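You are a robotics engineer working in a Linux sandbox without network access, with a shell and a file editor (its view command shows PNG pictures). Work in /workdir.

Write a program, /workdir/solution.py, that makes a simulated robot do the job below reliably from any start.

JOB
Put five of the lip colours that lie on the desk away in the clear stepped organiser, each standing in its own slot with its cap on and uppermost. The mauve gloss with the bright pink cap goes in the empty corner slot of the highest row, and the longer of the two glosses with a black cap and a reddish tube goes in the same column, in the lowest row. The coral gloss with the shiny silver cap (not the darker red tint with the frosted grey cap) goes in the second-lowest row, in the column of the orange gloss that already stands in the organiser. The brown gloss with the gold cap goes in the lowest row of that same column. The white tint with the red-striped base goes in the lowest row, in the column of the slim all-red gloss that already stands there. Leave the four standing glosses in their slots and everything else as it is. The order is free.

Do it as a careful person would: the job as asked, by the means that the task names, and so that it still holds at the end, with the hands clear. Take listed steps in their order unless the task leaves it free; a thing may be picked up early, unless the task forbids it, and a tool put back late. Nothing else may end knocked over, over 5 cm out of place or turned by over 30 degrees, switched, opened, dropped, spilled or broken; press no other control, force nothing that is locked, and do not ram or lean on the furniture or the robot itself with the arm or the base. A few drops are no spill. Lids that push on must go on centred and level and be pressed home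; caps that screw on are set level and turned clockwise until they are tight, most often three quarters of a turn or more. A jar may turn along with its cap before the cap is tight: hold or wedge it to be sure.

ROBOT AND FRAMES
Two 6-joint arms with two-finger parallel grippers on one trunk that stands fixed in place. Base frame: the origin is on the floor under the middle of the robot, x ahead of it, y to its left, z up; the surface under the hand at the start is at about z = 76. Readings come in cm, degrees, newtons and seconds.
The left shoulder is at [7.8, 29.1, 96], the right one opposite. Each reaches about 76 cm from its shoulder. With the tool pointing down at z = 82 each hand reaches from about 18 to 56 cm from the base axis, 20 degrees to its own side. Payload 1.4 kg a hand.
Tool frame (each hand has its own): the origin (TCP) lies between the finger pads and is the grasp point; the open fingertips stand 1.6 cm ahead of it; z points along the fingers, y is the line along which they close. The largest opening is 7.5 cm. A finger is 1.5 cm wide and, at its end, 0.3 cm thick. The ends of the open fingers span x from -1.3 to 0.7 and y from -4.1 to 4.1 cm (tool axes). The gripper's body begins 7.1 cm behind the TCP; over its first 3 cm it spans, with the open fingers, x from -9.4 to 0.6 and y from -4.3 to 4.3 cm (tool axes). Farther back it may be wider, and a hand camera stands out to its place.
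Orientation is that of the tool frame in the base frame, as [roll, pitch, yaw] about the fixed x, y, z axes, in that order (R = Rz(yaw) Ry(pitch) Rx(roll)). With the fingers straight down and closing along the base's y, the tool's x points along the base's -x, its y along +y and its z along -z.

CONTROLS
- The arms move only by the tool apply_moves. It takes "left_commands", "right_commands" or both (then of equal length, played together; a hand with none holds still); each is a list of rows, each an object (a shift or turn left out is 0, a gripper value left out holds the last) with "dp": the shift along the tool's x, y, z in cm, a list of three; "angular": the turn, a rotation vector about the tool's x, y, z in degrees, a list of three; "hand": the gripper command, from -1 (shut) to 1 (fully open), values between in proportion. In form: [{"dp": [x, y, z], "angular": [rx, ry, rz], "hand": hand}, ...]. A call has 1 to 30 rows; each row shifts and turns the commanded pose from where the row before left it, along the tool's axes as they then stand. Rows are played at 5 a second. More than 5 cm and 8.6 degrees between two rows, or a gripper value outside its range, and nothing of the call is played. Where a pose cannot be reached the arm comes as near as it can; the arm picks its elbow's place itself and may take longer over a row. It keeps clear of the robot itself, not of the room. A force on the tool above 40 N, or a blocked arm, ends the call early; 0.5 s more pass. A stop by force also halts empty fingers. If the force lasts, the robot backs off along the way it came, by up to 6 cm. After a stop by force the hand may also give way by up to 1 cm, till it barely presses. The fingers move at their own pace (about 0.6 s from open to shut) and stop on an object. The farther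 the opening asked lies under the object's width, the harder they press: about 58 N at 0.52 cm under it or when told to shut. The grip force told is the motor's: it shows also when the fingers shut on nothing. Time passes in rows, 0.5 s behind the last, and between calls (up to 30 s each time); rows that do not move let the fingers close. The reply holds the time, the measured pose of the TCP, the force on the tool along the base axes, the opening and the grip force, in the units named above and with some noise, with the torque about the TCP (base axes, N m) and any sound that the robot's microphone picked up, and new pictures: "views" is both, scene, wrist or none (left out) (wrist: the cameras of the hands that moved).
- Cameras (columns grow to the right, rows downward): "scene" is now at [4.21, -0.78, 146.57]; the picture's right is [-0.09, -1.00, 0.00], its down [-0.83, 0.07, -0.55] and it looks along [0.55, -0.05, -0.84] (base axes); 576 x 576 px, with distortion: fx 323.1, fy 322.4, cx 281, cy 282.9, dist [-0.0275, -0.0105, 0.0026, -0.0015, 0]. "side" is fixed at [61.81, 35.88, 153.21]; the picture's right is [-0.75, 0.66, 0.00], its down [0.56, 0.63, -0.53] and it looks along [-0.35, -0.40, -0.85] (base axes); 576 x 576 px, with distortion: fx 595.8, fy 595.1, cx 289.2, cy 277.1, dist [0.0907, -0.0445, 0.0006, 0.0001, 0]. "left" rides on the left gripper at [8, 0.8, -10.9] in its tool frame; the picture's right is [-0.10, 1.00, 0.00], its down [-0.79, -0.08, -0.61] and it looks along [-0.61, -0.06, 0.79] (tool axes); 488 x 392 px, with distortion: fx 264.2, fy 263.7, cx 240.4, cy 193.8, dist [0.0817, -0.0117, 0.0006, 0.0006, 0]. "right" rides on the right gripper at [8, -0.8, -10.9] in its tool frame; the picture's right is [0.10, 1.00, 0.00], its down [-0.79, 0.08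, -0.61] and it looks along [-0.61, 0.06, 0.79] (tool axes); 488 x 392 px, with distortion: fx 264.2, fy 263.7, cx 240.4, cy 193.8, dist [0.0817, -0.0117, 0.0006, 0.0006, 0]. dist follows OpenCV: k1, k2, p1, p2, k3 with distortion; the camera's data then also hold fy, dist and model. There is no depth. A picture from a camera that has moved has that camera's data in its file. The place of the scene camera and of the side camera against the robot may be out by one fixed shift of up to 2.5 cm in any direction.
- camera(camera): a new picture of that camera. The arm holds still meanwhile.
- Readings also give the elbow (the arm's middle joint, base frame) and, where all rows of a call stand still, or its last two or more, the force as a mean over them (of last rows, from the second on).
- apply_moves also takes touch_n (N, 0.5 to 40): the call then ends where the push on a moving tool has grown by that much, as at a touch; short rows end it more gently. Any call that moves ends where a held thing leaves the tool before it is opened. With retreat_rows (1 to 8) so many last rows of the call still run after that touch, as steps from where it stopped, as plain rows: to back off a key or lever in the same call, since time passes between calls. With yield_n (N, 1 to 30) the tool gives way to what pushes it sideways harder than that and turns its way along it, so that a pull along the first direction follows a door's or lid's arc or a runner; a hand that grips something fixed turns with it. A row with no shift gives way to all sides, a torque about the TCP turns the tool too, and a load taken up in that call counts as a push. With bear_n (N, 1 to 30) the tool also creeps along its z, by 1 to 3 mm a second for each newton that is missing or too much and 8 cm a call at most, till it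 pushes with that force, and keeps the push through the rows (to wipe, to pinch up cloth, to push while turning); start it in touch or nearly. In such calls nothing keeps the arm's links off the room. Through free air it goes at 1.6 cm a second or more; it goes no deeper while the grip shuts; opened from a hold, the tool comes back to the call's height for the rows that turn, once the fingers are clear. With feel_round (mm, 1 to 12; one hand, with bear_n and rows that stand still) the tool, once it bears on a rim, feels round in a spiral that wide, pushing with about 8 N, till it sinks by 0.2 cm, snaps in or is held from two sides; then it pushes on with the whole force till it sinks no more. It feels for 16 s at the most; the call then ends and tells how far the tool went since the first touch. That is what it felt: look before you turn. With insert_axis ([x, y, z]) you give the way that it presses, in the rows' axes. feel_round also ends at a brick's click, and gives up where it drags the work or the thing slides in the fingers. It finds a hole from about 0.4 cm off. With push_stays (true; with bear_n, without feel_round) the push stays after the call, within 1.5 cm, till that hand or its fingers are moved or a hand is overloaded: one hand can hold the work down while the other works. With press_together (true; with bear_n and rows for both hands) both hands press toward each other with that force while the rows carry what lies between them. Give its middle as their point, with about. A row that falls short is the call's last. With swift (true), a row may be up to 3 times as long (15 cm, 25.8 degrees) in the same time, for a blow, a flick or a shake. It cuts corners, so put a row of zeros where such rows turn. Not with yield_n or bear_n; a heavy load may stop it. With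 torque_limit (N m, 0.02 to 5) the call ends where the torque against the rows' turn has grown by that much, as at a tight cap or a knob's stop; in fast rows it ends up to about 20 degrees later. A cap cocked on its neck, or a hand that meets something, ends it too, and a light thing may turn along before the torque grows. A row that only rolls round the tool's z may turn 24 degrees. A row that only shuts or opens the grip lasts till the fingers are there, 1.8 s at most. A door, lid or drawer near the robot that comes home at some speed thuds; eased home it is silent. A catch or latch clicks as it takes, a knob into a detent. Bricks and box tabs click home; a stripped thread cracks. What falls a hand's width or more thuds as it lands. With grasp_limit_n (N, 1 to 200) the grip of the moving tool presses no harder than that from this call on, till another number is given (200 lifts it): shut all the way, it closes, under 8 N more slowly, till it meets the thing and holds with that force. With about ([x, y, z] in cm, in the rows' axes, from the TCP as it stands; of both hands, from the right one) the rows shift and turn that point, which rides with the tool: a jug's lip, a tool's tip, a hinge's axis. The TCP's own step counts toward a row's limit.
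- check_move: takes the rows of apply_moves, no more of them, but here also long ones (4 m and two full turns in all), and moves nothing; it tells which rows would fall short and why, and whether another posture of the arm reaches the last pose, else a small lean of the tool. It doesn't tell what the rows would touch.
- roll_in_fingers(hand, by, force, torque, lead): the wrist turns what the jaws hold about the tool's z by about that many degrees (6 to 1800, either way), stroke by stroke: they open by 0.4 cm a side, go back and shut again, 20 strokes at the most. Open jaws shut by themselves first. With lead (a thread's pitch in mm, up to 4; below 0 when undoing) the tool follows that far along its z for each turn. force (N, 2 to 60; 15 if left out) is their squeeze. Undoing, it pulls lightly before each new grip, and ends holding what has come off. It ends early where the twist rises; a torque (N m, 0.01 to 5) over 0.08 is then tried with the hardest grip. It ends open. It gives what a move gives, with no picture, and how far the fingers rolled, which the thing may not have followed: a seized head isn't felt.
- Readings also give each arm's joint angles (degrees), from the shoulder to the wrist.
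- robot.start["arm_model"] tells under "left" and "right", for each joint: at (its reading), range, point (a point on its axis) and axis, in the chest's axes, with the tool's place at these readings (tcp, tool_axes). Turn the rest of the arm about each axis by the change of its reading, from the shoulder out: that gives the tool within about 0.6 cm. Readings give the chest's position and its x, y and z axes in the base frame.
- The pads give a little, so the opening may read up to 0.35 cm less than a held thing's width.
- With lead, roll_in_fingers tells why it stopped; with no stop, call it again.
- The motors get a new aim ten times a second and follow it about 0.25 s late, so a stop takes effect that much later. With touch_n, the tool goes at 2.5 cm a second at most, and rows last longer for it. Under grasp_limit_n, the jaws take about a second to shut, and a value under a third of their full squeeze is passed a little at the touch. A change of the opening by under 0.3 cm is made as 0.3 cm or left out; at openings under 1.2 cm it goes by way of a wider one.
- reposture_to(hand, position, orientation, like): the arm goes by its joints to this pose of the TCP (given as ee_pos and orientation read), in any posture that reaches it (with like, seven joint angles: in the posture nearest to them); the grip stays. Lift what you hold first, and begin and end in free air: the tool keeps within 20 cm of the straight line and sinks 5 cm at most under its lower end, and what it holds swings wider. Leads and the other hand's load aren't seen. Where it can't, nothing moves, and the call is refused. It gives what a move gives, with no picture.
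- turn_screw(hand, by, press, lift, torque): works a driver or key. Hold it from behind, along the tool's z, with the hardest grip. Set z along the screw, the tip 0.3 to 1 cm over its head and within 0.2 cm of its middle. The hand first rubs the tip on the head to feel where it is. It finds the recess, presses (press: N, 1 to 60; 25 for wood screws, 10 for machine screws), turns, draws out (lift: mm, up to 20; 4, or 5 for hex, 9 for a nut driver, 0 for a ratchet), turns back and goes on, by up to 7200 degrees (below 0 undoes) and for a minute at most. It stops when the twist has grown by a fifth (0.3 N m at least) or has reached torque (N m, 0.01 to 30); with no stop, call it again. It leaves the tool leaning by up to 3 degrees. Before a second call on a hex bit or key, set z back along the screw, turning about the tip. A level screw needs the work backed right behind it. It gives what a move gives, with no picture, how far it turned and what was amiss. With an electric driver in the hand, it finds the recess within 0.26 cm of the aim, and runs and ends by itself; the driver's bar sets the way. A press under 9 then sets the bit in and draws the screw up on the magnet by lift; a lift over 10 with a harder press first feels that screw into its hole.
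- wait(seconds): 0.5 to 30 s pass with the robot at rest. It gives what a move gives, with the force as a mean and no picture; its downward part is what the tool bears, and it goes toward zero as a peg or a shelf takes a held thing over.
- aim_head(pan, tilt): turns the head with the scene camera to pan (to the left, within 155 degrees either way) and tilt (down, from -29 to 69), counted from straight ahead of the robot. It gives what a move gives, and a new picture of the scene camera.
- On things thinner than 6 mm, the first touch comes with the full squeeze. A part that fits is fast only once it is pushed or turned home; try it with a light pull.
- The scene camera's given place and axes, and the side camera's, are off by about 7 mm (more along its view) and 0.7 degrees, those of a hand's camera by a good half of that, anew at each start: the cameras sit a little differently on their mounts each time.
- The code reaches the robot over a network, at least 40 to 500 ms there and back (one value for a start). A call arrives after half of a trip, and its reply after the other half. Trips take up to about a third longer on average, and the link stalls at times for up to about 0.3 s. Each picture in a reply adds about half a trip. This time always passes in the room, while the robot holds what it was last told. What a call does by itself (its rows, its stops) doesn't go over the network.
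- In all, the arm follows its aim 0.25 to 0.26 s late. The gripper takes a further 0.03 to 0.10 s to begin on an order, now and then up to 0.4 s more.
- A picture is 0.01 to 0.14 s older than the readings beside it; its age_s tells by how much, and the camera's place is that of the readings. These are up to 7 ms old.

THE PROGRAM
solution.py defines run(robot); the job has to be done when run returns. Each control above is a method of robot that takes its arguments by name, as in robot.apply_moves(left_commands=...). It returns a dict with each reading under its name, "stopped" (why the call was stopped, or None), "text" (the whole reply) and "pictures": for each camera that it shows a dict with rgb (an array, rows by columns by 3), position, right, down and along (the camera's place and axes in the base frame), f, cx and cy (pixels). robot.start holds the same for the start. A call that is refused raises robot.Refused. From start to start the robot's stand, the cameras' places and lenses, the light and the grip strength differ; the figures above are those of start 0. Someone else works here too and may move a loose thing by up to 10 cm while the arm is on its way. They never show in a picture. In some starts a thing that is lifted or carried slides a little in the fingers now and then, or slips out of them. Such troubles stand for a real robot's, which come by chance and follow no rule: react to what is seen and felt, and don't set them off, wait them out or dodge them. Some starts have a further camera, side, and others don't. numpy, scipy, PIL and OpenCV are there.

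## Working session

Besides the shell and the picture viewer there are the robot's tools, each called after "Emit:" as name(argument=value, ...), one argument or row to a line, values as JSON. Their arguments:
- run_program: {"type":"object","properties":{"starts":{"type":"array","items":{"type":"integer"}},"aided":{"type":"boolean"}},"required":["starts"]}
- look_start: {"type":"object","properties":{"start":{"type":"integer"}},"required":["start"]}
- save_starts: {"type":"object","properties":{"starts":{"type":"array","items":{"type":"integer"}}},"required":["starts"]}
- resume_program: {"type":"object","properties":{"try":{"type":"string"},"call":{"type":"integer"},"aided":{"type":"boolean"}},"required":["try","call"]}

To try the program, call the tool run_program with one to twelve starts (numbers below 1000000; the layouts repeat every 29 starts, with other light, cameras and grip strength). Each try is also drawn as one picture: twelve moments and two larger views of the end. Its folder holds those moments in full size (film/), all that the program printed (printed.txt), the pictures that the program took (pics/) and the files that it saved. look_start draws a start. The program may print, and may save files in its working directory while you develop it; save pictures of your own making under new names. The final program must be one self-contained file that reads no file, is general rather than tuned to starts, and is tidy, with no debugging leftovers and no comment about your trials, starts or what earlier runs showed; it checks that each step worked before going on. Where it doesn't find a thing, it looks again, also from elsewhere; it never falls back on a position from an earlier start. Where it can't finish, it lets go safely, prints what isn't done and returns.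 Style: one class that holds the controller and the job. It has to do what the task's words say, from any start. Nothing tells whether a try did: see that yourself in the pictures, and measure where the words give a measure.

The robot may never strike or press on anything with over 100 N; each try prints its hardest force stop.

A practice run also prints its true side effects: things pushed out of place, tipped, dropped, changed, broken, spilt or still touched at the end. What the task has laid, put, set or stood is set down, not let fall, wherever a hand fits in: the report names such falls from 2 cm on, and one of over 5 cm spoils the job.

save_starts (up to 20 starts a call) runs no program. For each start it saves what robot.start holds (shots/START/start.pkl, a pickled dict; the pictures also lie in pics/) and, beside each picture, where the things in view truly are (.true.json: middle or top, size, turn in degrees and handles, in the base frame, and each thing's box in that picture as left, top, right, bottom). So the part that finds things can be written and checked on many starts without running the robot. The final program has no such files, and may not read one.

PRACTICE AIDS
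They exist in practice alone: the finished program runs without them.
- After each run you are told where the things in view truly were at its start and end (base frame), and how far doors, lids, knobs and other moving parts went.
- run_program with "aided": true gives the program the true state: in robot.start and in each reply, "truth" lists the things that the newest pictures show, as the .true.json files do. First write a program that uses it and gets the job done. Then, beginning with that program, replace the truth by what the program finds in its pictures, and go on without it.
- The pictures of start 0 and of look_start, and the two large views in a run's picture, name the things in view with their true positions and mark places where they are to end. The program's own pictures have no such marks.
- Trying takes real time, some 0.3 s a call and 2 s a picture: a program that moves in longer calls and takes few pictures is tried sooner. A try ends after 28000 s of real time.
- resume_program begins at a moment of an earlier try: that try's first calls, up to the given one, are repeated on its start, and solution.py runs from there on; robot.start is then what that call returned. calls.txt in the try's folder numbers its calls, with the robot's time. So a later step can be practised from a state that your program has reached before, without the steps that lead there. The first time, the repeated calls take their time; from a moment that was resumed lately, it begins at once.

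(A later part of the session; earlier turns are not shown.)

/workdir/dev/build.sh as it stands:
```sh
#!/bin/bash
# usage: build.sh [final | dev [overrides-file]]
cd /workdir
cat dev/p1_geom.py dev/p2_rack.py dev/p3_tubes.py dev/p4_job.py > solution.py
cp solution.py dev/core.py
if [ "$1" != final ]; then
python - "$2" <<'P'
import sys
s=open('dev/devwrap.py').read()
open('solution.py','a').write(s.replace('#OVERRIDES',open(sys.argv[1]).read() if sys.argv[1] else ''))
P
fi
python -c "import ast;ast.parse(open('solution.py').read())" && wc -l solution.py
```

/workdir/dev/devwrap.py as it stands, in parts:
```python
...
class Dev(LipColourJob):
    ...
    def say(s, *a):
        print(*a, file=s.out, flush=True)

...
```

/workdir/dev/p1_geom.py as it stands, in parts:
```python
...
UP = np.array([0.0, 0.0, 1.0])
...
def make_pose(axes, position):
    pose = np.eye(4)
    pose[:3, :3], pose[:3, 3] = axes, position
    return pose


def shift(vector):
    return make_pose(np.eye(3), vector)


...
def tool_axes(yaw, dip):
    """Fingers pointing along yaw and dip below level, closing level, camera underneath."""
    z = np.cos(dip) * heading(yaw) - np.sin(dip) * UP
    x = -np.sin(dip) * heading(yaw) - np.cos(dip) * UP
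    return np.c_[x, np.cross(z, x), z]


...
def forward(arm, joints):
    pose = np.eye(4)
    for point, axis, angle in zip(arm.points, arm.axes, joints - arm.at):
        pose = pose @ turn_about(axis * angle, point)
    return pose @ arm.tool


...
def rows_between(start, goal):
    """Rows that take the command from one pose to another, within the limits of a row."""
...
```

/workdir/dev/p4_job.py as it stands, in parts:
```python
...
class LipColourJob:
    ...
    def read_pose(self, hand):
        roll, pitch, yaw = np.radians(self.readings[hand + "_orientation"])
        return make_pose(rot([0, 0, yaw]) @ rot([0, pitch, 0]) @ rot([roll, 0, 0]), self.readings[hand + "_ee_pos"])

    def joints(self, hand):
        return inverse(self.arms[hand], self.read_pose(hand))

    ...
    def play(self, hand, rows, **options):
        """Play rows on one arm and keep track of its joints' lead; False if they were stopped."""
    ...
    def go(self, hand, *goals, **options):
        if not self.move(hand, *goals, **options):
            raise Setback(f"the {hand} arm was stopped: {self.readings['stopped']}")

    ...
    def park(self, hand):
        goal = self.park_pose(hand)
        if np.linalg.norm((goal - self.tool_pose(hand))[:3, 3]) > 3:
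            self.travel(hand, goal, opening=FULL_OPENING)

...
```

```bash
cd /workdir; cat runs/005_start0/log.txt | cut -c1-230
```

```text
#1 t3 l n10  [21.97, 40.24, 97.77] F [-0.3, -1.6, 1.8] o 7.49 0.0  
#3 t6 r n10  [22.13, -40.16, 97.86] F [-1.2, 1.3, -1.4] o 7.49 0.2  
#7 t13 l n16  [45.89, 4.29, 94.88] F [-3.0, 2.1, -0.7] o 7.49 0.0  
  pic3 reg left search True [0.57 0.87] d [2.17 0.67 1.23] [ 0.51 -0.73  2.51] rack [59.56  1.54 -0.95] 76.05 off [ 0.3   0.42 -0.28  0.42  0.85 -2.2 ] sway [-0.17 -0.02  0.06  0.01 -0.02  0.  ] 0.9s
#9 t16 l n6  [51.8, 8.58, 91.11] F [-1.0, 0.1, 1.6] o 7.49 0.0  
  pic4 reg left search True [0.52 0.85] d [ 0.04 -0.18  0.06] [-0.54  0.08  0.87] rack [59.68  1.58 -1.4 ] 76.08 off [ 0.18 -0.29  0.96 -0.7   0.65 -2.95] sway [-0.23 -0.02  0.19 -0.04 -0.04  0.  ] 1.1s
#11 t20 l n8  [52.11, 1.54, 88.56] F [-3.7, 3.3, -0.8] o 7.49 0.0  
  pic5 reg left search True [0.55 0.85] d [-0.21  0.18 -0.18] [-0.01 -0.04  0.07] rack [59.57  1.5  -1.68] 76.12 off [ 0.06 -0.37  1.13 -0.72  0.36 -3.29] sway [-0.1  -0.19  0.1  -0.03  0.05  0.15] 1.2s
#13 t25 l n18  [22.12, 39.7, 98.58] F [-3.0, -2.5, -3.8] o 7.49 0.1  
#14 t29 r n16  [47.34, -3.22, 95.72] F [-4.7, -4.0, -1.2] o 7.49 0.1  
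  pic6 reg right search True [0.62 0.92] d [-0.07  0.32  0.24] [ 0.93  1.51 -3.46] rack [59.68  1.33 -1.61] 76.10 off [ 0.51  0.71 -1.14  1.36  0.93 -3.1 ] sway [ 0.21  0.03 -0.09 -0.    0.03 -0.01] 1.1s
#16 t32 r n6  [51.02, -7.55, 91.23] F [0.9, 0.9, 1.9] o 7.49 0.0  
  pic7 reg right search True [0.64 0.97] d [-0.06 -0.04  0.11] [-0.25  0.23 -0.47] rack [59.74  1.39 -1.48] 76.09 off [ 0.47  0.33 -0.32  0.57  0.81 -3.49] sway [ 0.08  0.11 -0.22 -0.    0.04 -0.03] 1.0s
#18 t36 r n8  [50.52, 0.7, 88.97] F [-7.4, -6.9, -0.9] o 7.49 0.1  
  pic8 reg right search True [0.54 0.86] d [ 0.2   0.2  -0.29] [-0.11  0.11 -0.24] rack [59.68  1.41 -1.3 ] 76.14 off [ 0.27  0.39 -0.35  0.65  0.54 -3.87] sway [ 0.05 -0.26 -0.23 -0.02 -0.03  0.19] 1.1s
#20 t42 r n18  [22.21, -39.71, 98.1] F [-2.2, 1.0, -1.6] o 7.49 0.0  
{'mauve gloss with the pink cap': array([[28.  , 16.  , 76.7 ],
       [40.45, 16.  , 76.7 ]]), 'long gloss with the black cap': None, 'coral gloss with the silver cap': None, 'brown gloss with the gold cap': array([[ 30. , -16. ,  76.8],
       [ 37.9, -16. ,  76.8]]), 'white tint with the striped base': None}
===== mauve gloss with the pink cap
#22 t45 l n12  [34.59, 15.58, 85.52] F [-0.4, 0.3, 2.4] o 7.49 0.0  
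  pic10 down [28.   16.   76.7  40.45 16.   76.7 ]
#24 t47 l n3  [34.36, 15.67, 80.74] F [0.4, -0.6, 1.1] o 7.49 0.1  
  pic11 down [28.   16.   76.7  40.45 16.   76.7 ]
#26 t48 l n2  [34.32, 15.68, 80.69] F [0.1, 1.7, 1.0] o 3.36 0.1  
#27 t50 l n3  [34.3, 15.79, 78.98] F [-0.8, -0.2, 1.2] o 3.36 0.0  
  settled [-0.11  0.18 -0.13] [-0.28  0.29 -0.11]
#28 t52 l n10 {'touch_n': 4} [34.09, 15.73, 77.66] F [1.9, -0.7, -0.4] o 3.36 0.3 stopped in row 7 (left hand): the force on the tool changed by as much as was asked; the commanded pose now lies on the row's line, as far along as 
  touch: tips at [75.9  75.92 75.89 75.91] desk 76.14
#29 t54 l n2 {'grasp_limit_n': 25} [33.95, 15.72, 77.69] F [2.2, -1.0, 0.5] o 1.28 22.2  
#30 t56 l n4  [33.87, 15.79, 80.67] F [0.2, 0.7, -2.2] o 1.28 23.0  
#31 t59 l n14  [30.34, 26.77, 80.97] F [4.6, -0.7, -0.3] o 1.28 22.8  
#32 t61 l n3  [30.26, 26.94, 78.98] F [0.3, -0.7, 2.6] o 1.28 22.2  
#33 t62 l n2  [30.17, 26.83, 78.98] F [-2.5, 1.0, -0.3] o 1.28 22.5  
#34 t63 l n2  [30.66, 26.73, 79.24] F [0.8, 0.9, -1.1] o 1.28 22.2  
#35 t64 l n2  [30.55, 26.88, 79.08] F [2.6, -0.1, -0.8] o 1.28 22.6  
  settled [ 0.11  0.11 -0.02] [ 0.14 -0.31  0.08]
#36 t65 l n10 {'touch_n': 4} [30.35, 26.8, 78.57] F [-0.3, 0.5, -1.7] o 1.28 21.8 stopped in row 3 (left hand): the force on the tool changed by as much as was asked; the commanded pose now lies on the row's line, as far along as 
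  touch: tips at [76.82 76.82 76.81 76.82] desk 76.14
#37 t67 l n2  [30.23, 26.82, 78.59] F [-0.4, 0.9, -1.6] o 2.4 0.0  
#38 t68 l n4  [30.26, 26.81, 82.83] F [-0.5, -0.1, -2.4] o 2.4 0.1  
#39 t73 r n19  [56.18, 0.66, 92.49] F [-8.2, -4.0, -1.0] o 7.49 0.0  
  pic12 reg right search True [0.33 0.93] d [ 0.19  0.04 -0.03] [ 0.05 -0.22 -0.2 ] rack [59.67  1.4  -1.19] 76.13 off [ 0.23  0.42 -0.33  0.58  0.56 -4.01] sway [ 0.18  0.01 -0.02 -0.01 -0.08  0.05] 1.0s
#41 t76 l n6  [31.11, 27.47, 85.69] F [-3.6, -1.9, -0.1] o 7.49 0.1  
  pic13 down [26.39 22.14 76.7  34.27 31.78 76.7 ]
#43 t77 l n3  [31.25, 27.38, 80.95] F [-0.9, 1.3, 2.2] o 7.49 0.1  
  pic14 down [26.39 22.14 76.7  34.27 31.78 76.7 ]
#45 t81 l n2  [31.23, 27.35, 80.95] F [0.6, -0.4, 1.0] o 3.52 0.0  
#46 t82 l n3  [31.13, 27.47, 79.1] F [0.0, -1.2, 1.4] o 3.52 0.0  
  settled [-0.22 -0.   -0.06] [-0.08  0.21 -0.1 ]
#47 t84 l n10 {'touch_n': 4} [31.08, 27.39, 78.23] F [4.8, 1.6, -2.1] o 3.52 0.2 stopped in row 5 (left hand): the force on the tool changed by as much as was asked; the commanded pose now lies on the row's line, as far along as t
  touch: tips at [76.94 76.96 76.4  76.42] desk 76.13
#48 t86 l n2 {'grasp_limit_n': 25} [30.88, 27.35, 78.17] F [1.0, 0.9, -1.0] o 1.28 18.8  
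#49 t87 l n4  [31.12, 27.41, 81.27] F [-0.8, -0.1, -2.6] o 1.28 23.0  
#50 t94 l n30  [60.91, 8.48, 91.7] F [-7.4, 3.8, 0.4] o 1.28 22.9  
#51 t95 l n2  [62.51, 7.86, 90.94] F [-3.8, 1.3, -0.2] o 1.28 22.6  
#52 t96 l n2  [62.5, 7.82, 90.85] F [-4.6, 1.7, 0.6] o 1.28 22.6  
  settled [0.   0.04 0.04] [0.11 0.13 0.08]
  pic15 reg left  True [0.1  0.73] d [-0.11 -0.   -0.06] [-0.09  0.19  0.47] rack [59.68  1.41 -1.34] 76.14 off [ 0.17 -0.14  0.74 -0.64  0.6  -3.02] sway [-0.25 -0.08  0.13 -0.05 -0.    0.  ] 0.1s
  pic16 reg right  True [0.32 0.88] d [0.   0.03 0.02] [ 0.01 -0.02 -0.03] rack [59.92  1.53 -1.01] 76.10 off [ 0.15  1.16 -1.53  1.13  0.48 -4.21] sway [ 0.14 -0.05 -0.05 -0.07 -0.06  0.09] 0.1s
  held [ 5.49 -0.09  4.27 -5.65  0.16 -1.3 ] was [ 5.28 -0.    4.28 -5.67 -0.   -1.65] true miss [-0.08  0.06  5.    0.34  0.07 17.45]
#55 t98 l n2  [62.45, 7.9, 89.86] F [-0.2, 0.2, 1.6] o 1.28 22.8  
#56 t99 l n2  [62.3, 7.68, 89.61] F [4.3, -2.0, 0.7] o 1.28 23.0  
#57 t100 l n2  [62.33, 7.65, 89.7] F [-0.3, 0.9, -2.1] o 1.28 22.7  
#58 t102 l n2  [62.33, 7.72, 89.72] F [-1.8, 0.3, -1.5] o 1.28 23.1  
  settled [-0.04 -0.05 -0.04] [0.26 0.   0.01]
  pic17 reg left  True [0.17 0.81] d [0.14 0.06 0.04] [ 0.04 -0.01  0.13] rack [59.93  1.53 -1.03] 76.10 off [ 0.05  0.21  0.31 -0.56  0.75 -2.92] sway [-0.29 -0.05  0.23 -0.   -0.12 -0.  ] 0.1s
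  pic18 reg right  True [0.31 0.85] d [0.01 0.02 0.  ] [0.03 0.   0.02] rack [60.05  1.56 -0.97] 76.07 off [ 0.09  1.55 -2.13  1.4   0.45 -4.27] sway [ 0.11 -0.07 -0.06 -0.11 -0.06  0.11] 0.1s
  held [ 5.45  0.18  4.45 -5.56 -0.13 -1.34] was [ 5.49 -0.09  4.27 -5.65  0.16 -1.3 ] true miss [ 0.13  0.02  3.81 -0.29 -0.42 16.24]
#61 t104 l n3  [62.61, 7.82, 88.61] F [-4.1, 1.7, 1.0] o 1.28 22.7  
#62 t105 l n2  [62.46, 7.99, 87.72] F [-3.4, 1.1, 0.5] o 1.28 23.3  
#63 t106 l n2  [62.28, 7.74, 87.71] F [-1.8, 0.9, -1.6] o 1.28 22.9  
#64 t107 l n2  [62.47, 7.95, 87.79] F [3.3, -1.2, -0.7] o 1.28 23.1  
  settled [ 0.03  0.05 -0.23] [-0.09  0.1   0.18]
  pic19 reg left  True [0.27 0.87] d [ 0.01 -0.06  0.04] [ 0.   -0.17 -0.01] rack [60.02  1.6  -0.93] 76.05 off [-0.06  0.28  0.3  -0.65  0.73 -2.94] sway [-0.16 -0.    0.28 -0.03 -0.13 -0.02] 0.1s
  pic20 reg right  True [0.35 0.92] d [-0.  0. -0.] [ 0.07 -0.01  0.  ] rack [60.03  1.62 -0.9 ] 76.04 off [ 0.15  1.65 -2.26  1.48  0.46 -4.27] sway [ 0.11 -0.04 -0.06 -0.13 -0.06  0.12] 0.1s
  held [ 5.44  0.09  4.45 -5.57 -0.17 -1.36] was [ 5.45  0.18  4.45 -5.56 -0.13 -1.34] true miss [-0.02 -0.04  1.9  -0.02 -0.04 14.35]
#67 t109 l n2  [62.58, 7.95, 86.96] F [-0.2, -0.5, 0.7] o 1.28 22.8  
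#68 t110 l n2  [62.35, 7.97, 86.0] F [-0.6, 0.0, 2.1] o 1.28 22.8  
#69 t111 l n2  [62.36, 8.01, 86.03] F [0.1, -0.7, -2.6] o 1.28 22.6  
#70 t112 l n2  [62.55, 7.98, 86.32] F [2.6, -1.0, -2.7] o 1.28 22.4  
  settled [ 0.04  0.02 -0.17] [-0.23  0.11 -0.06]
  pic21 reg left  True [0.25 0.75] d [-0.08  0.02  0.04] [ 0.22 -0.3  -0.12] rack [60.04  1.6  -0.88] 76.03 off [-0.1   0.4   0.11 -0.51  0.66 -2.95] sway [ 0.07  0.17  0.34 -0.03 -0.05 -0.01] 0.1s
  pic22 reg right  True [0.34 0.9 ] d [-0.  0. -0.] [ 0.05 -0.03 -0.  ] rack [60.05  1.61 -0.87] 76.03 off [ 0.13  1.7  -2.34  1.52  0.46 -4.31] sway [ 0.12 -0.02 -0.05 -0.14 -0.05  0.13] 0.1s
  held [ 5.49  0.    4.34 -5.67 -0.1  -1.19] was [ 5.44  0.09  4.45 -5.57 -0.17 -1.36] true miss [-0.08  0.06  0.4   0.34  0.07 12.85]
#73 t114 l n6 {'touch_n': 3} [62.6, 7.95, 86.35] F [1.1, -0.5, -0.8] o 1.28 22.6 stopped in row 1 (left hand): the force on the tool changed by as much as was asked; the commanded pose now lies on the row's line, as far along as t
#74 t116 l n2  [62.62, 7.96, 86.34] F [1.3, -0.4, -0.4] o 2.37 0.1  
#75 t118 l n11  [55.91, 10.69, 90.77] F [-1.9, 0.6, -2.2] o 2.37 0.0  
===== long gloss with the black cap
```

```bash
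cd /workdir; cat > dev/ov_fric.py <<'E'
    def run(s):
        h = 'left'; arm = s.arms[h]; s.park('right'); out = []
        rng = np.random.default_rng(1)
        for goal in (make_pose(tool_axes(-0.4, 0.6), [55, 8, 95]), make_pose(tool_axes(0.8, 2.15), [31, 27, 88])):
            s.go(h, goal)
            q0 = s.joints(h); q = q0.copy(); L = []
            def step(dq, still=1):
                nonlocal q
                rows = rows_between(forward(arm, q), forward(arm, q + dq)) + [{'dp': [0, 0, 0]}] * still
                q = q + dq; s.readings = s.robot.apply_moves(left_commands=rows)
                L.append((q.copy(), s.joints(h), np.array(s.readings['left_joint angles'])[[0, 1, 3, 4, 5, 6]], s.readings['left_contact_force'], s.readings['left_wrist_torque']))
            for sign, n, size in ((1, 10, .2), (-1, 16, .2), (1, 16, .2)):
                for _ in range(n): step(np.radians(size) * sign * np.array([.5, 1, -1, 1, 1, 1]))
            for _ in range(3): step(np.zeros(6), 10)
            for _ in range(30): step(np.radians(rng.normal(size=6) * .7) - .3 * (q - q0))
            out.append(L)
        pickle.dump(out, open('fric.pkl', 'wb'))
E
dev/build.sh dev dev/ov_fric.py
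```

```text
830 solution.py
```

Emit:
run_program(
  starts=[0,2],
)

```text
start 0: the program ran to its end; ended at 185 s after 153 calls; force stops 0; side effects: none; picture: runs/006_start0/film.png
truly, at the start (base frame, cm): pink-cap lip gloss middle [32.6, 16.0, 76.7], turned -90.0 degrees; back row first slot top [63.6, 7.5, 78.7], turned -91.0 degrees; silver-cap lip gloss middle [31.2, -8.0, 76.8], turned -90.0 degrees; second row sixth slot top [58.3, -4.9, 77.1], turned -91.0 degrees; long red black-cap lip gloss middle [31.4, 8.0, 76.8], turned -90.0 degrees; front row first slot top [56.1, 7.7, 76.3], turned -91.0 degrees; red-striped lip tint middle [31.8, 0.0, 76.9], turned -90.0 degrees; front row fourth slot top [55.9, 0.2, 76.3], turned -91.0 degrees; gold-cap lip gloss middle [32.6, -16.0, 76.8], turned -90.0 degrees; front row sixth slot top [55.8, -4.8, 76.3], turned -91.0 degrees; gold-cap lip gloss cap middle [34.8, -16.0, 76.8], turned -90.0 degrees; silver-cap lip gloss cap middle [33.9, -8.0, 76.8], turned -90.0 degrees; pink-cap lip gloss cap middle [35.5, 16.0, 76.7], turned -90.0 degrees; long red black-cap lip gloss cap middle [33.9, 8.0, 76.8], turned -90.0 degrees; red-striped lip tint cap middle [34.7, 0.0, 76.9], turned -90.0 degrees; purple lip cream middle [48.1, -7.3, 76.8], turned -13.0 degrees
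truly, at the end (base frame, cm): pink-cap lip gloss middle [32.6, 16.0, 76.7], turned -90.0 degrees; back row first slot top [63.6, 7.5, 78.7], turned -91.0 degrees; silver-cap lip gloss middle [31.2, -8.0, 76.8], turned -90.0 degrees; second row sixth slot top [58.3, -4.9, 77.1], turned -91.0 degrees; long red black-cap lip gloss middle [31.4, 8.0, 76.8], turned -90.0 degrees; front row first slot top [56.1, 7.7, 76.3], turned -91.0 degrees; red-striped lip tint middle [31.8, 0.0, 76.9], turned -90.0 degrees; front row fourth slot top [55.9, 0.2, 76.3], turned -91.0 degrees; gold-cap lip gloss middle [32.6, -16.0, 76.8], turned -90.0 degrees; front row sixth slot top [55.8, -4.8, 76.3], turned -91.0 degrees; pink-cap lip gloss cap middle [35.5, 16.0, 76.7], turned -90.0 degrees; long red black-cap lip gloss cap middle [33.9, 8.0, 76.8], turned -90.0 degrees; crusted white lip tint cap middle [56.1, 21.6, 76.6], turned 82.0 degrees; crusted cream lip oil cap middle [55.9, 23.5, 76.8], turned 81.0 degrees; short pink black-cap lip gloss cap middle [54.8, 17.7, 76.8], turned 83.0 degrees; black lipstick middle [46.8, 8.5, 77.0], turned -166.0 degrees

start 2: the program ran to its end; ended at 187 s after 153 calls; force stops 0; side effects: none; picture: runs/006_start2/film.png
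truly, at the start (base frame, cm): pink-cap lip gloss middle [37.6, 21.0, 76.7], turned -90.0 degrees; back row first slot top [68.6, 12.5, 78.7], turned -91.0 degrees; silver-cap lip gloss middle [36.2, -3.0, 76.8], turned -90.0 degrees; second row sixth slot top [63.3, 0.1, 77.1], turned -91.0 degrees; long red black-cap lip gloss middle [36.4, 13.0, 76.8], turned -90.0 degrees; front row first slot top [61.1, 12.7, 76.3], turned -91.0 degrees; red-striped lip tint middle [36.9, 5.0, 76.9], turned -90.0 degrees; front row fourth slot top [60.9, 5.2, 76.3], turned -91.0 degrees; gold-cap lip gloss middle [37.6, -11.0, 76.8], turned -90.0 degrees; front row sixth slot top [60.8, 0.2, 76.3], turned -91.0 degrees; silver-cap lip gloss cap middle [38.9, -3.0, 76.8], turned -90.0 degrees; gold-cap lip gloss cap middle [39.8, -11.0, 76.8], turned -90.0 degrees; red-striped lip tint cap middle [39.7, 5.0, 76.9], turned -90.0 degrees; long red black-cap lip gloss cap middle [38.9, 13.0, 76.8], turned -90.0 degrees; pink-cap lip gloss cap middle [40.5, 21.0, 76.7], turned -90.0 degrees; purple lip cream middle [53.1, -2.3, 76.8], turned -13.0 degrees
truly, at the end (base frame, cm): pink-cap lip gloss middle [37.6, 21.0, 76.7], turned -90.0 degrees; back row first slot top [68.6, 12.5, 78.7], turned -91.0 degrees; silver-cap lip gloss middle [36.2, -3.0, 76.8], turned -90.0 degrees; second row sixth slot top [63.3, 0.1, 77.1], turned -91.0 degrees; long red black-cap lip gloss middle [36.4, 13.0, 76.8], turned -90.0 degrees; front row first slot top [61.1, 12.7, 76.3], turned -91.0 degrees; red-striped lip tint middle [36.9, 5.0, 76.9], turned -90.0 degrees; front row fourth slot top [60.9, 5.2, 76.3], turned -91.0 degrees; gold-cap lip gloss middle [37.6, -11.0, 76.8], turned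 -90.0 degrees; front row sixth slot top [60.8, 0.2, 76.3], turned -91.0 degrees; pink-cap lip gloss cap middle [40.5, 21.0, 76.7], turned -90.0 degrees; long red black-cap lip gloss cap middle [38.9, 13.0, 76.8], turned -90.0 degrees; red-striped lip tint cap middle [39.7, 5.0, 76.9], turned -90.0 degrees; black lipstick middle [51.8, 13.5, 77.0], turned -166.0 degrees; flower-cap lip gloss cap middle [55.0, 12.3, 76.7], turned 15.0 degrees; short pink black-cap lip gloss cap middle [59.8, 22.7, 76.8], turned 83.0 degrees
```

```bash
cd /workdir
python -c "import matplotlib" 2>&1; cat > dev/t13.py <<'E'
import pickle,numpy as np,cv2
np.set_printoptions(precision=2,suppress=True,linewidth=220)
im=np.full((4*200,6*240,3),255,np.uint8)
k=0
for st in (0,2):
  for L in pickle.load(open(f'runs/006_start{st}/fric.pkl','rb')):
    c=np.degrees([l[0] for l in L]); q=np.array([l[2] for l in L]); q2=np.degrees([l[1] for l in L])
    for j in range(6):
        x=c[:,j]-c[:42,j].mean(); y=q[:,j]-c[:42,j].mean(); o=np.array([j*240+120,k*200+100])
        cv2.line(im,tuple(o+[-90,90]),tuple(o+[90,-90]),(200,200,200))
        P=(np.c_[x,-y]*45+o).astype(int)
        for i in range(len(P)):
            if 0<i<45: cv2.line(im,tuple(P[i-1]),tuple(P[i]),(0,0,255))
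            cv2.circle(im,tuple(P[i]),2,(0,0,0) if i<45 else (255,100,0) if q[i,j]>q[i-1,j]+.1 else (0,180,0) if q[i,j]<q[i-1,j]-.1 else (180,180,180),-1)
    print(st,'creep',(q[44]-q[41]),'ik-joint',(q2-q).std(0)); k+=1
cv2.imwrite('viz/a.png',im)
E
python dev/t13.py
```

```text
Traceback (most recent call last):
  File "<string>", line 1, in <module>
    import matplotlib
ModuleNotFoundError: No module named 'matplotlib'
0 creep [ 0.1  0.1 -0.1  0.   0.1  0. ] ik-joint [0.03 0.04 0.05 0.06 0.05 0.03]
0 creep [0. 0. 0. 0. 0. 0.] ik-joint [0.04 0.05 0.06 0.06 0.03 0.04]
2 creep [ 0.   0.  -0.1  0.   0.   0. ] ik-joint [0.03 0.04 0.06 0.07 0.06 0.04]
2 creep [ 0.   0.  -0.1  0.1  0.   0. ] ik-joint [0.04 0.04 0.05 0.05 0.04 0.04]
```

View /workdir/viz/a.png

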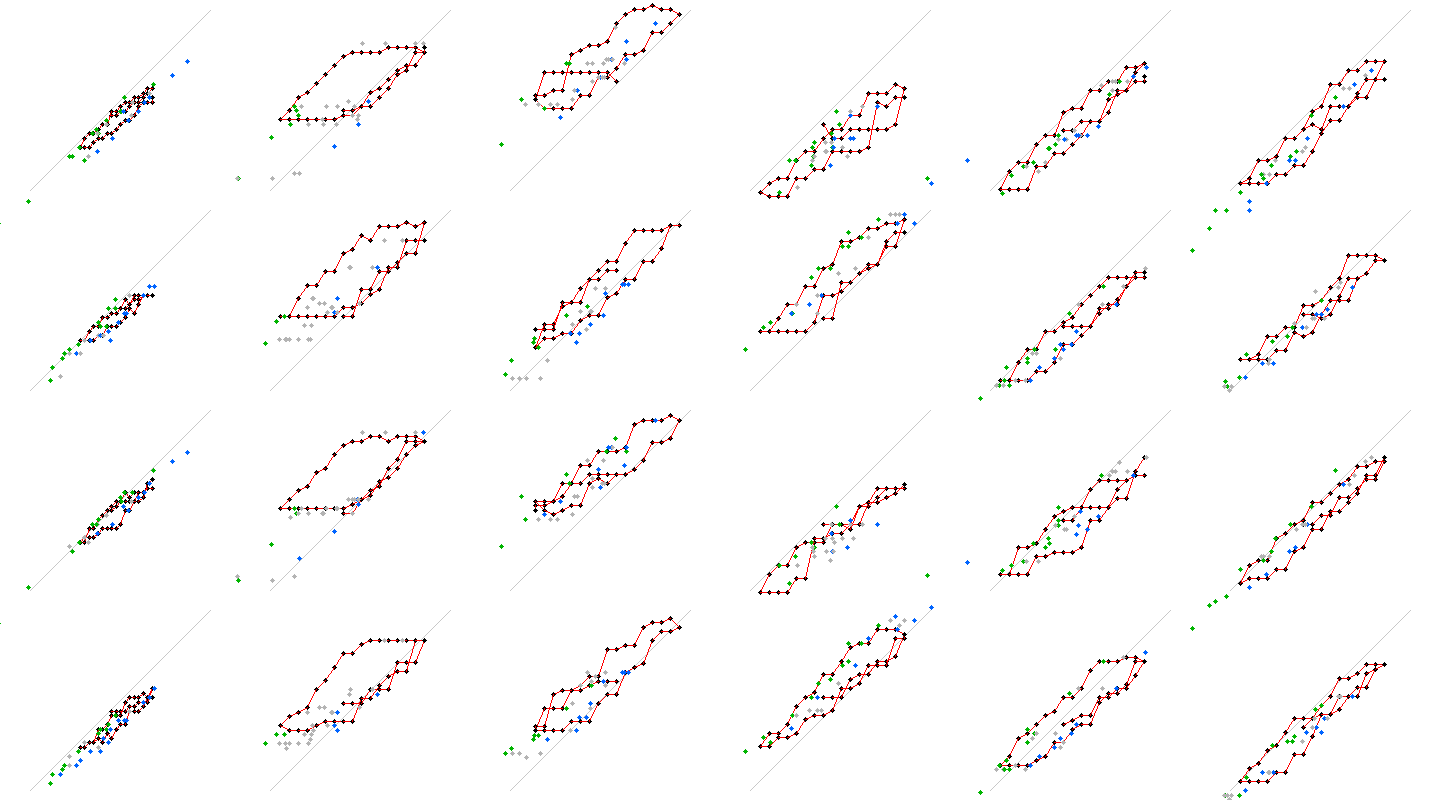

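```bash
cd /workdir; cat > dev/ov_touch.py <<'E'
    def run(s):
        h = 'left'; s.park('right'); s.park('left')
        for dip in (90, 125):
            goal = make_pose(tool_axes(0.85, np.radians(dip)), [30, 32, 79.5])
            for mode in ('steps', 'bear', 'bear4', 'bearaxis', 'touch8'):
                s.go(h, shift(3 * UP) @ goal, goal, opening=3.5); s.say('---', dip, mode)
                down = (s.read_pose(h)[:3, :3].T @ -UP)
                if mode == 'steps':
                    for _ in range(14): s.play(h, [{'dp': (0.25 * down).tolist()}])
                    for _ in range(7): s.play(h, [{'dp': (-0.25 * down).tolist()}])
                elif mode == 'touch8':
                    s.play(h, [{'dp': (0.25 * down).tolist()}] * 16, touch_n=8)
                else:
                    try:
                        for _ in range(2):
                            s.play(h, [{'dp': [0, 0, 0]}] * 10, bear_n=4 if mode == 'bear4' else 1.5, **({'insert_axis': down.tolist()} if mode == 'bearaxis' else {}))
                        s.say(s.readings['text'][:300])
                    except s.robot.Refused as e: s.say('refused', e)
E
dev/build.sh dev dev/ov_touch.py
```

```text
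831 solution.py
```

Emit:
run_program(
  starts=[3],
  aided=true,
)

```text
start 3: the program ran to its end; ended at 108 s after 68 calls; force stops 0; side effects: none; picture: runs/007_start3/film.png
truly, at the start (base frame, cm): pink-cap lip gloss middle [42.6, 16.0, 76.7], turned -90.0 degrees; back row first slot top [73.6, 7.5, 78.7], turned -91.0 degrees; silver-cap lip gloss middle [41.2, -8.0, 76.8], turned -90.0 degrees; second row sixth slot top [68.3, -4.9, 77.1], turned -91.0 degrees; long red black-cap lip gloss middle [41.4, 8.0, 76.8], turned -90.0 degrees; front row first slot top [66.1, 7.7, 76.3], turned -91.0 degrees; red-striped lip tint middle [41.8, 0.0, 76.9], turned -90.0 degrees; front row fourth slot top [65.9, 0.2, 76.3], turned -91.0 degrees; gold-cap lip gloss middle [42.6, -16.0, 76.8], turned -90.0 degrees; front row sixth slot top [65.8, -4.8, 76.3], turned -91.0 degrees; silver-cap lip gloss cap middle [43.9, -8.0, 76.8], turned -90.0 degrees; long red black-cap lip gloss cap middle [43.9, 8.0, 76.8], turned -90.0 degrees; gold-cap lip gloss cap middle [44.8, -16.0, 76.8], turned -90.0 degrees; red-striped lip tint cap middle [44.7, 0.0, 76.9], turned -90.0 degrees; pink-cap lip gloss cap middle [45.5, 16.0, 76.7], turned -90.0 degrees; black lipstick middle [56.8, 8.5, 77.0], turned -166.0 degrees
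truly, at the end (base frame, cm): pink-cap lip gloss middle [42.6, 16.0, 76.7], turned -90.0 degrees; back row first slot top [73.6, 7.5, 78.7], turned -91.0 degrees; silver-cap lip gloss middle [41.2, -8.0, 76.8], turned -90.0 degrees; second row sixth slot top [68.3, -4.9, 77.1], turned -91.0 degrees; long red black-cap lip gloss middle [41.4, 8.0, 76.8], turned -90.0 degrees; front row first slot top [66.1, 7.7, 76.3], turned -91.0 degrees; red-striped lip tint middle [41.8, 0.0, 76.9], turned -90.0 degrees; front row fourth slot top [65.9, 0.2, 76.3], turned -91.0 degrees; gold-cap lip gloss middle [42.6, -16.0, 76.8], turned -90.0 degrees; front row sixth slot top [65.8, -4.8, 76.3], turned -91.0 degrees; pink-cap lip gloss cap middle [45.5, 16.0, 76.7], turned -90.0 degrees; long red black-cap lip gloss cap middle [43.9, 8.0, 76.8], turned -90.0 degrees; red-striped lip tint cap middle [44.7, 0.0, 76.9], turned -90.0 degrees; black lipstick middle [56.8, 8.5, 77.0], turned -166.0 degrees; crusted cream lip oil cap middle [65.9, 23.5, 76.8], turned 81.0 degrees; crusted white lip tint cap middle [66.1, 21.6, 76.6], turned 82.0 degrees
```

```bash
cd /workdir; cat runs/007_start3/log.txt | cut -c1-200 | grep -v "^left_\|^right_" | sed 's/o 3\..*//'
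```

```text
#1 t3 r n12  [22.06, -40.14, 97.84] F [-1.9, 1.3, -1.5] o 7.5 0.0  
#2 t6 l n11  [21.79, 40.21, 97.83] F [-2.0, -1.0, -0.6] o 7.5 0.0  
#3 t9 l n10  [30.1, 32.02, 79.67] F [-1.2, 0.6, 1.9] 
--- 90 steps
#4 t10 l n1  [30.11, 32.03, 79.45] F [0.1, 0.4, 1.1] 
#5 t11 l n1  [30.15, 32.02, 79.15] F [-0.1, 1.0, 2.3] 
#6 t12 l n1  [30.18, 32.03, 78.88] F [-0.9, 1.5, 2.8] 
#7 t13 l n1  [30.21, 32.09, 78.63] F [0.2, 0.4, 1.1] 
#8 t14 l n1  [30.11, 32.09, 78.38] F [-1.2, -0.2, 1.3] 
#9 t15 l n1  [30.18, 32.05, 78.03] F [-0.9, 0.1, 1.0] 
#10 t16 l n1  [30.26, 32.06, 77.78] F [-0.3, 0.9, 2.9] 
#11 t17 l n1  [30.22, 32.1, 77.59] F [-0.3, 0.6, 2.8] 
#12 t18 l n1  [30.18, 32.03, 77.52] F [0.2, 0.3, 3.6] 
#13 t19 l n1  [30.18, 32.04, 77.5] F [-0.1, -0.3, 7.2] 
#14 t20 l n1  [30.18, 32.04, 77.49] F [-1.3, 0.9, 8.5] 
#15 t21 l n1  [30.18, 32.04, 77.47] F [-1.2, -0.4, 14.0] 
#16 t22 l n1  [30.18, 32.03, 77.45] F [-3.0, -0.4, 14.8] 
#17 t23 l n1  [30.18, 32.04, 77.43] F [-3.1, 0.6, 16.6] 
#18 t24 l n1  [30.18, 32.03, 77.46] F [-1.8, -0.8, 13.5] 
#19 t25 l n1  [30.18, 32.1, 77.46] F [0.2, 0.5, 10.8] 
#20 t26 l n1  [30.18, 32.07, 77.47] F [-3.5, 0.3, 8.6] 
#21 t27 l n1  [30.18, 32.07, 77.49] F [0.4, 0.1, 6.2] 
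#22 t28 l n1  [30.18, 32.03, 77.5] F [0.2, -0.7, 6.0] 
#23 t29 l n1  [30.17, 32.04, 77.52] F [-0.7, 0.4, 2.4] 
#24 t30 l n1  [30.15, 32.01, 77.54] F [1.4, 0.5, 0.4] 
#25 t32 l n5  [30.23, 32.09, 79.69] F [-0.7, 1.1, 1.9] 
--- 90 bear
#26 t35 l n10 {'bear_n': 1.5} [30.14, 32.1, 78.73] F [-0.6, 0.9, 1.5] 
#27 t38 l n10 {'bear_n': 1.5} [30.11, 32.09, 77.9] F [-0.5, 1.1, 1.9] 
time_s: 37.8
#28 t40 l n5  [30.06, 32.16, 79.5] F [0.0, -0.9, 2.8] 
--- 90 bear4
#29 t42 l n10 {'bear_n': 4} [30.04, 32.15, 77.49] F [-0.1, -0.2, 6.6] 
#30 t45 l n10 {'bear_n': 4} [30.04, 32.16, 77.47] F [-0.2, -0.5, 7.7] 
time_s: 45.2
#31 t47 l n5  [29.96, 32.1, 79.15] F [-0.2, 0.9, 1.6] 
--- 90 bearaxis
#32 t50 l n10 {'bear_n': 1.5, 'insert_axis': [0.0017453283658983088, -0.005235955856592883, 0.9999847691815925]} [29.9, 32.04, 78.22] F [-0.3, 0.5, 3.2] 
#33 t53 l n10 {'bear_n': 1.5, 'insert_axis': [0.0017453283658983088, -0.005235955856592883, 0.9999847691815925]} [29.89, 32.06, 77.49] F [-0.8, 0.6, 4.1] 
time_s: 52.8
#34 t55 l n5  [30.04, 32.05, 79.06] F [0.9, 0.3, 2.0] 
--- 90 touch8
#35 t58 l n16 {'touch_n': 8} [29.87, 32.06, 77.57] F [0.1, 0.6, 0.6] 
#36 t60 l n8  [30.15, 32.11, 79.31] F [-0.1, -1.1, 0.9] 
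--- 125 steps
#37 t61 l n1  [30.07, 32.1, 79.05] F [-1.2, -0.9, 2.6] 
#38 t62 l n1  [30.07, 32.07, 78.82] F [-3.1, -2.2, 2.5] 
#39 t63 l n1  [29.99, 32.01, 78.5] F [-1.9, -0.9, 2.0] 
#40 t64 l n1  [30.02, 32.06, 78.37] F [-2.4, -1.3, 2.0] 
#41 t65 l n1  [30.0, 32.03, 78.01] F [-1.5, -1.8, 2.4] 
#42 t66 l n1  [30.0, 32.06, 77.78] F [-1.8, -0.9, 1.7] 
#43 t67 l n1  [29.98, 32.06, 77.61] F [-2.4, -0.9, 1.8] 
#44 t68 l n1  [29.97, 32.06, 77.59] F [-2.2, -0.2, 3.2] 
#45 t69 l n1  [29.97, 32.06, 77.57] F [-3.3, -1.4, 5.9] 
#46 t70 l n1  [29.99, 32.05, 77.52] F [-2.8, -0.9, 6.1] 
#47 t71 l n1  [29.99, 32.05, 77.51] F [-0.8, -0.6, 6.8] 
#48 t72 l n1  [30.0, 32.04, 77.5] F [-1.5, 0.2, 8.3] 
#49 t73 l n1  [30.01, 32.05, 77.48] F [0.0, 0.3, 8.6] 
#50 t74 l n1  [30.01, 32.05, 77.5] F [-0.6, 0.3, 8.8] 
#51 t75 l n1  [30.02, 32.01, 77.52] F [1.5, 1.5, 7.5] 
#52 t76 l n1  [30.02, 32.01, 77.54] F [2.7, 2.0, 6.4] 
#53 t77 l n1  [30.02, 32.04, 77.55] F [1.0, 0.8, 5.4] 
#54 t78 l n1  [30.02, 32.03, 77.56] F [4.0, 2.5, 3.8] 
#55 t79 l n1  [30.03, 32.04, 77.57] F [4.2, 1.6, 2.5] 
#56 t80 l n1  [30.03, 32.04, 77.59] F [5.7, 2.3, 1.8] 
#57 t81 l n1  [30.03, 32.02, 77.61] F [4.8, 2.4, -1.5] 
#58 t83 l n4  [30.29, 32.21, 79.22] F [0.7, 0.4, 2.6] 
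--- 125 bear
#59 t86 l n10 {'bear_n': 1.5} [29.65, 31.76, 78.08] F [0.3, 0.4, 1.7] 
#60 t89 l n10 {'bear_n': 1.5} [29.55, 31.58, 77.62] F [2.2, 2.8, 3.8] 
time_s: 88.7
#61 t90 l n4  [29.49, 31.59, 79.01] F [-2.5, -1.3, 2.2] 
--- 125 bear4
#62 t93 l n10 {'bear_n': 4} [28.9, 30.96, 77.56] F [4.4, 4.4, 5.5] 
#63 t96 l n10 {'bear_n': 4} [28.9, 30.96, 77.55] F [6.9, 5.9, 6.1] 
time_s: 96.0
#64 t98 l n4  [29.25, 31.32, 78.48] F [-2.1, -0.1, 2.3] 
--- 125 bearaxis
#65 t100 l n10 {'bear_n': 1.5, 'insert_axis': [-0.573576436351046, -0.002859374242680705, 0.8191470537344163]} [29.16, 31.28, 77.56] F [-1.3, -0.6, 4.8] 
#66 t103 l n10 {'bear_n': 1.5, 'insert_axis': [-0.573576436351046, -0.002859374242680705, 0.8191470537344163]} [29.16, 31.28, 77.56] F [-0.2, -1.1, 5.1] 
time_s: 103.2
#67 t105 l n4  [29.73, 32.03, 78.58] F [-1.5, -0.2, 1.8] 
--- 125 touch8
#68 t108 l n16 {'touch_n': 8} [29.41, 31.89, 77.77] F [0.2, 0.2, 0.1] 
```

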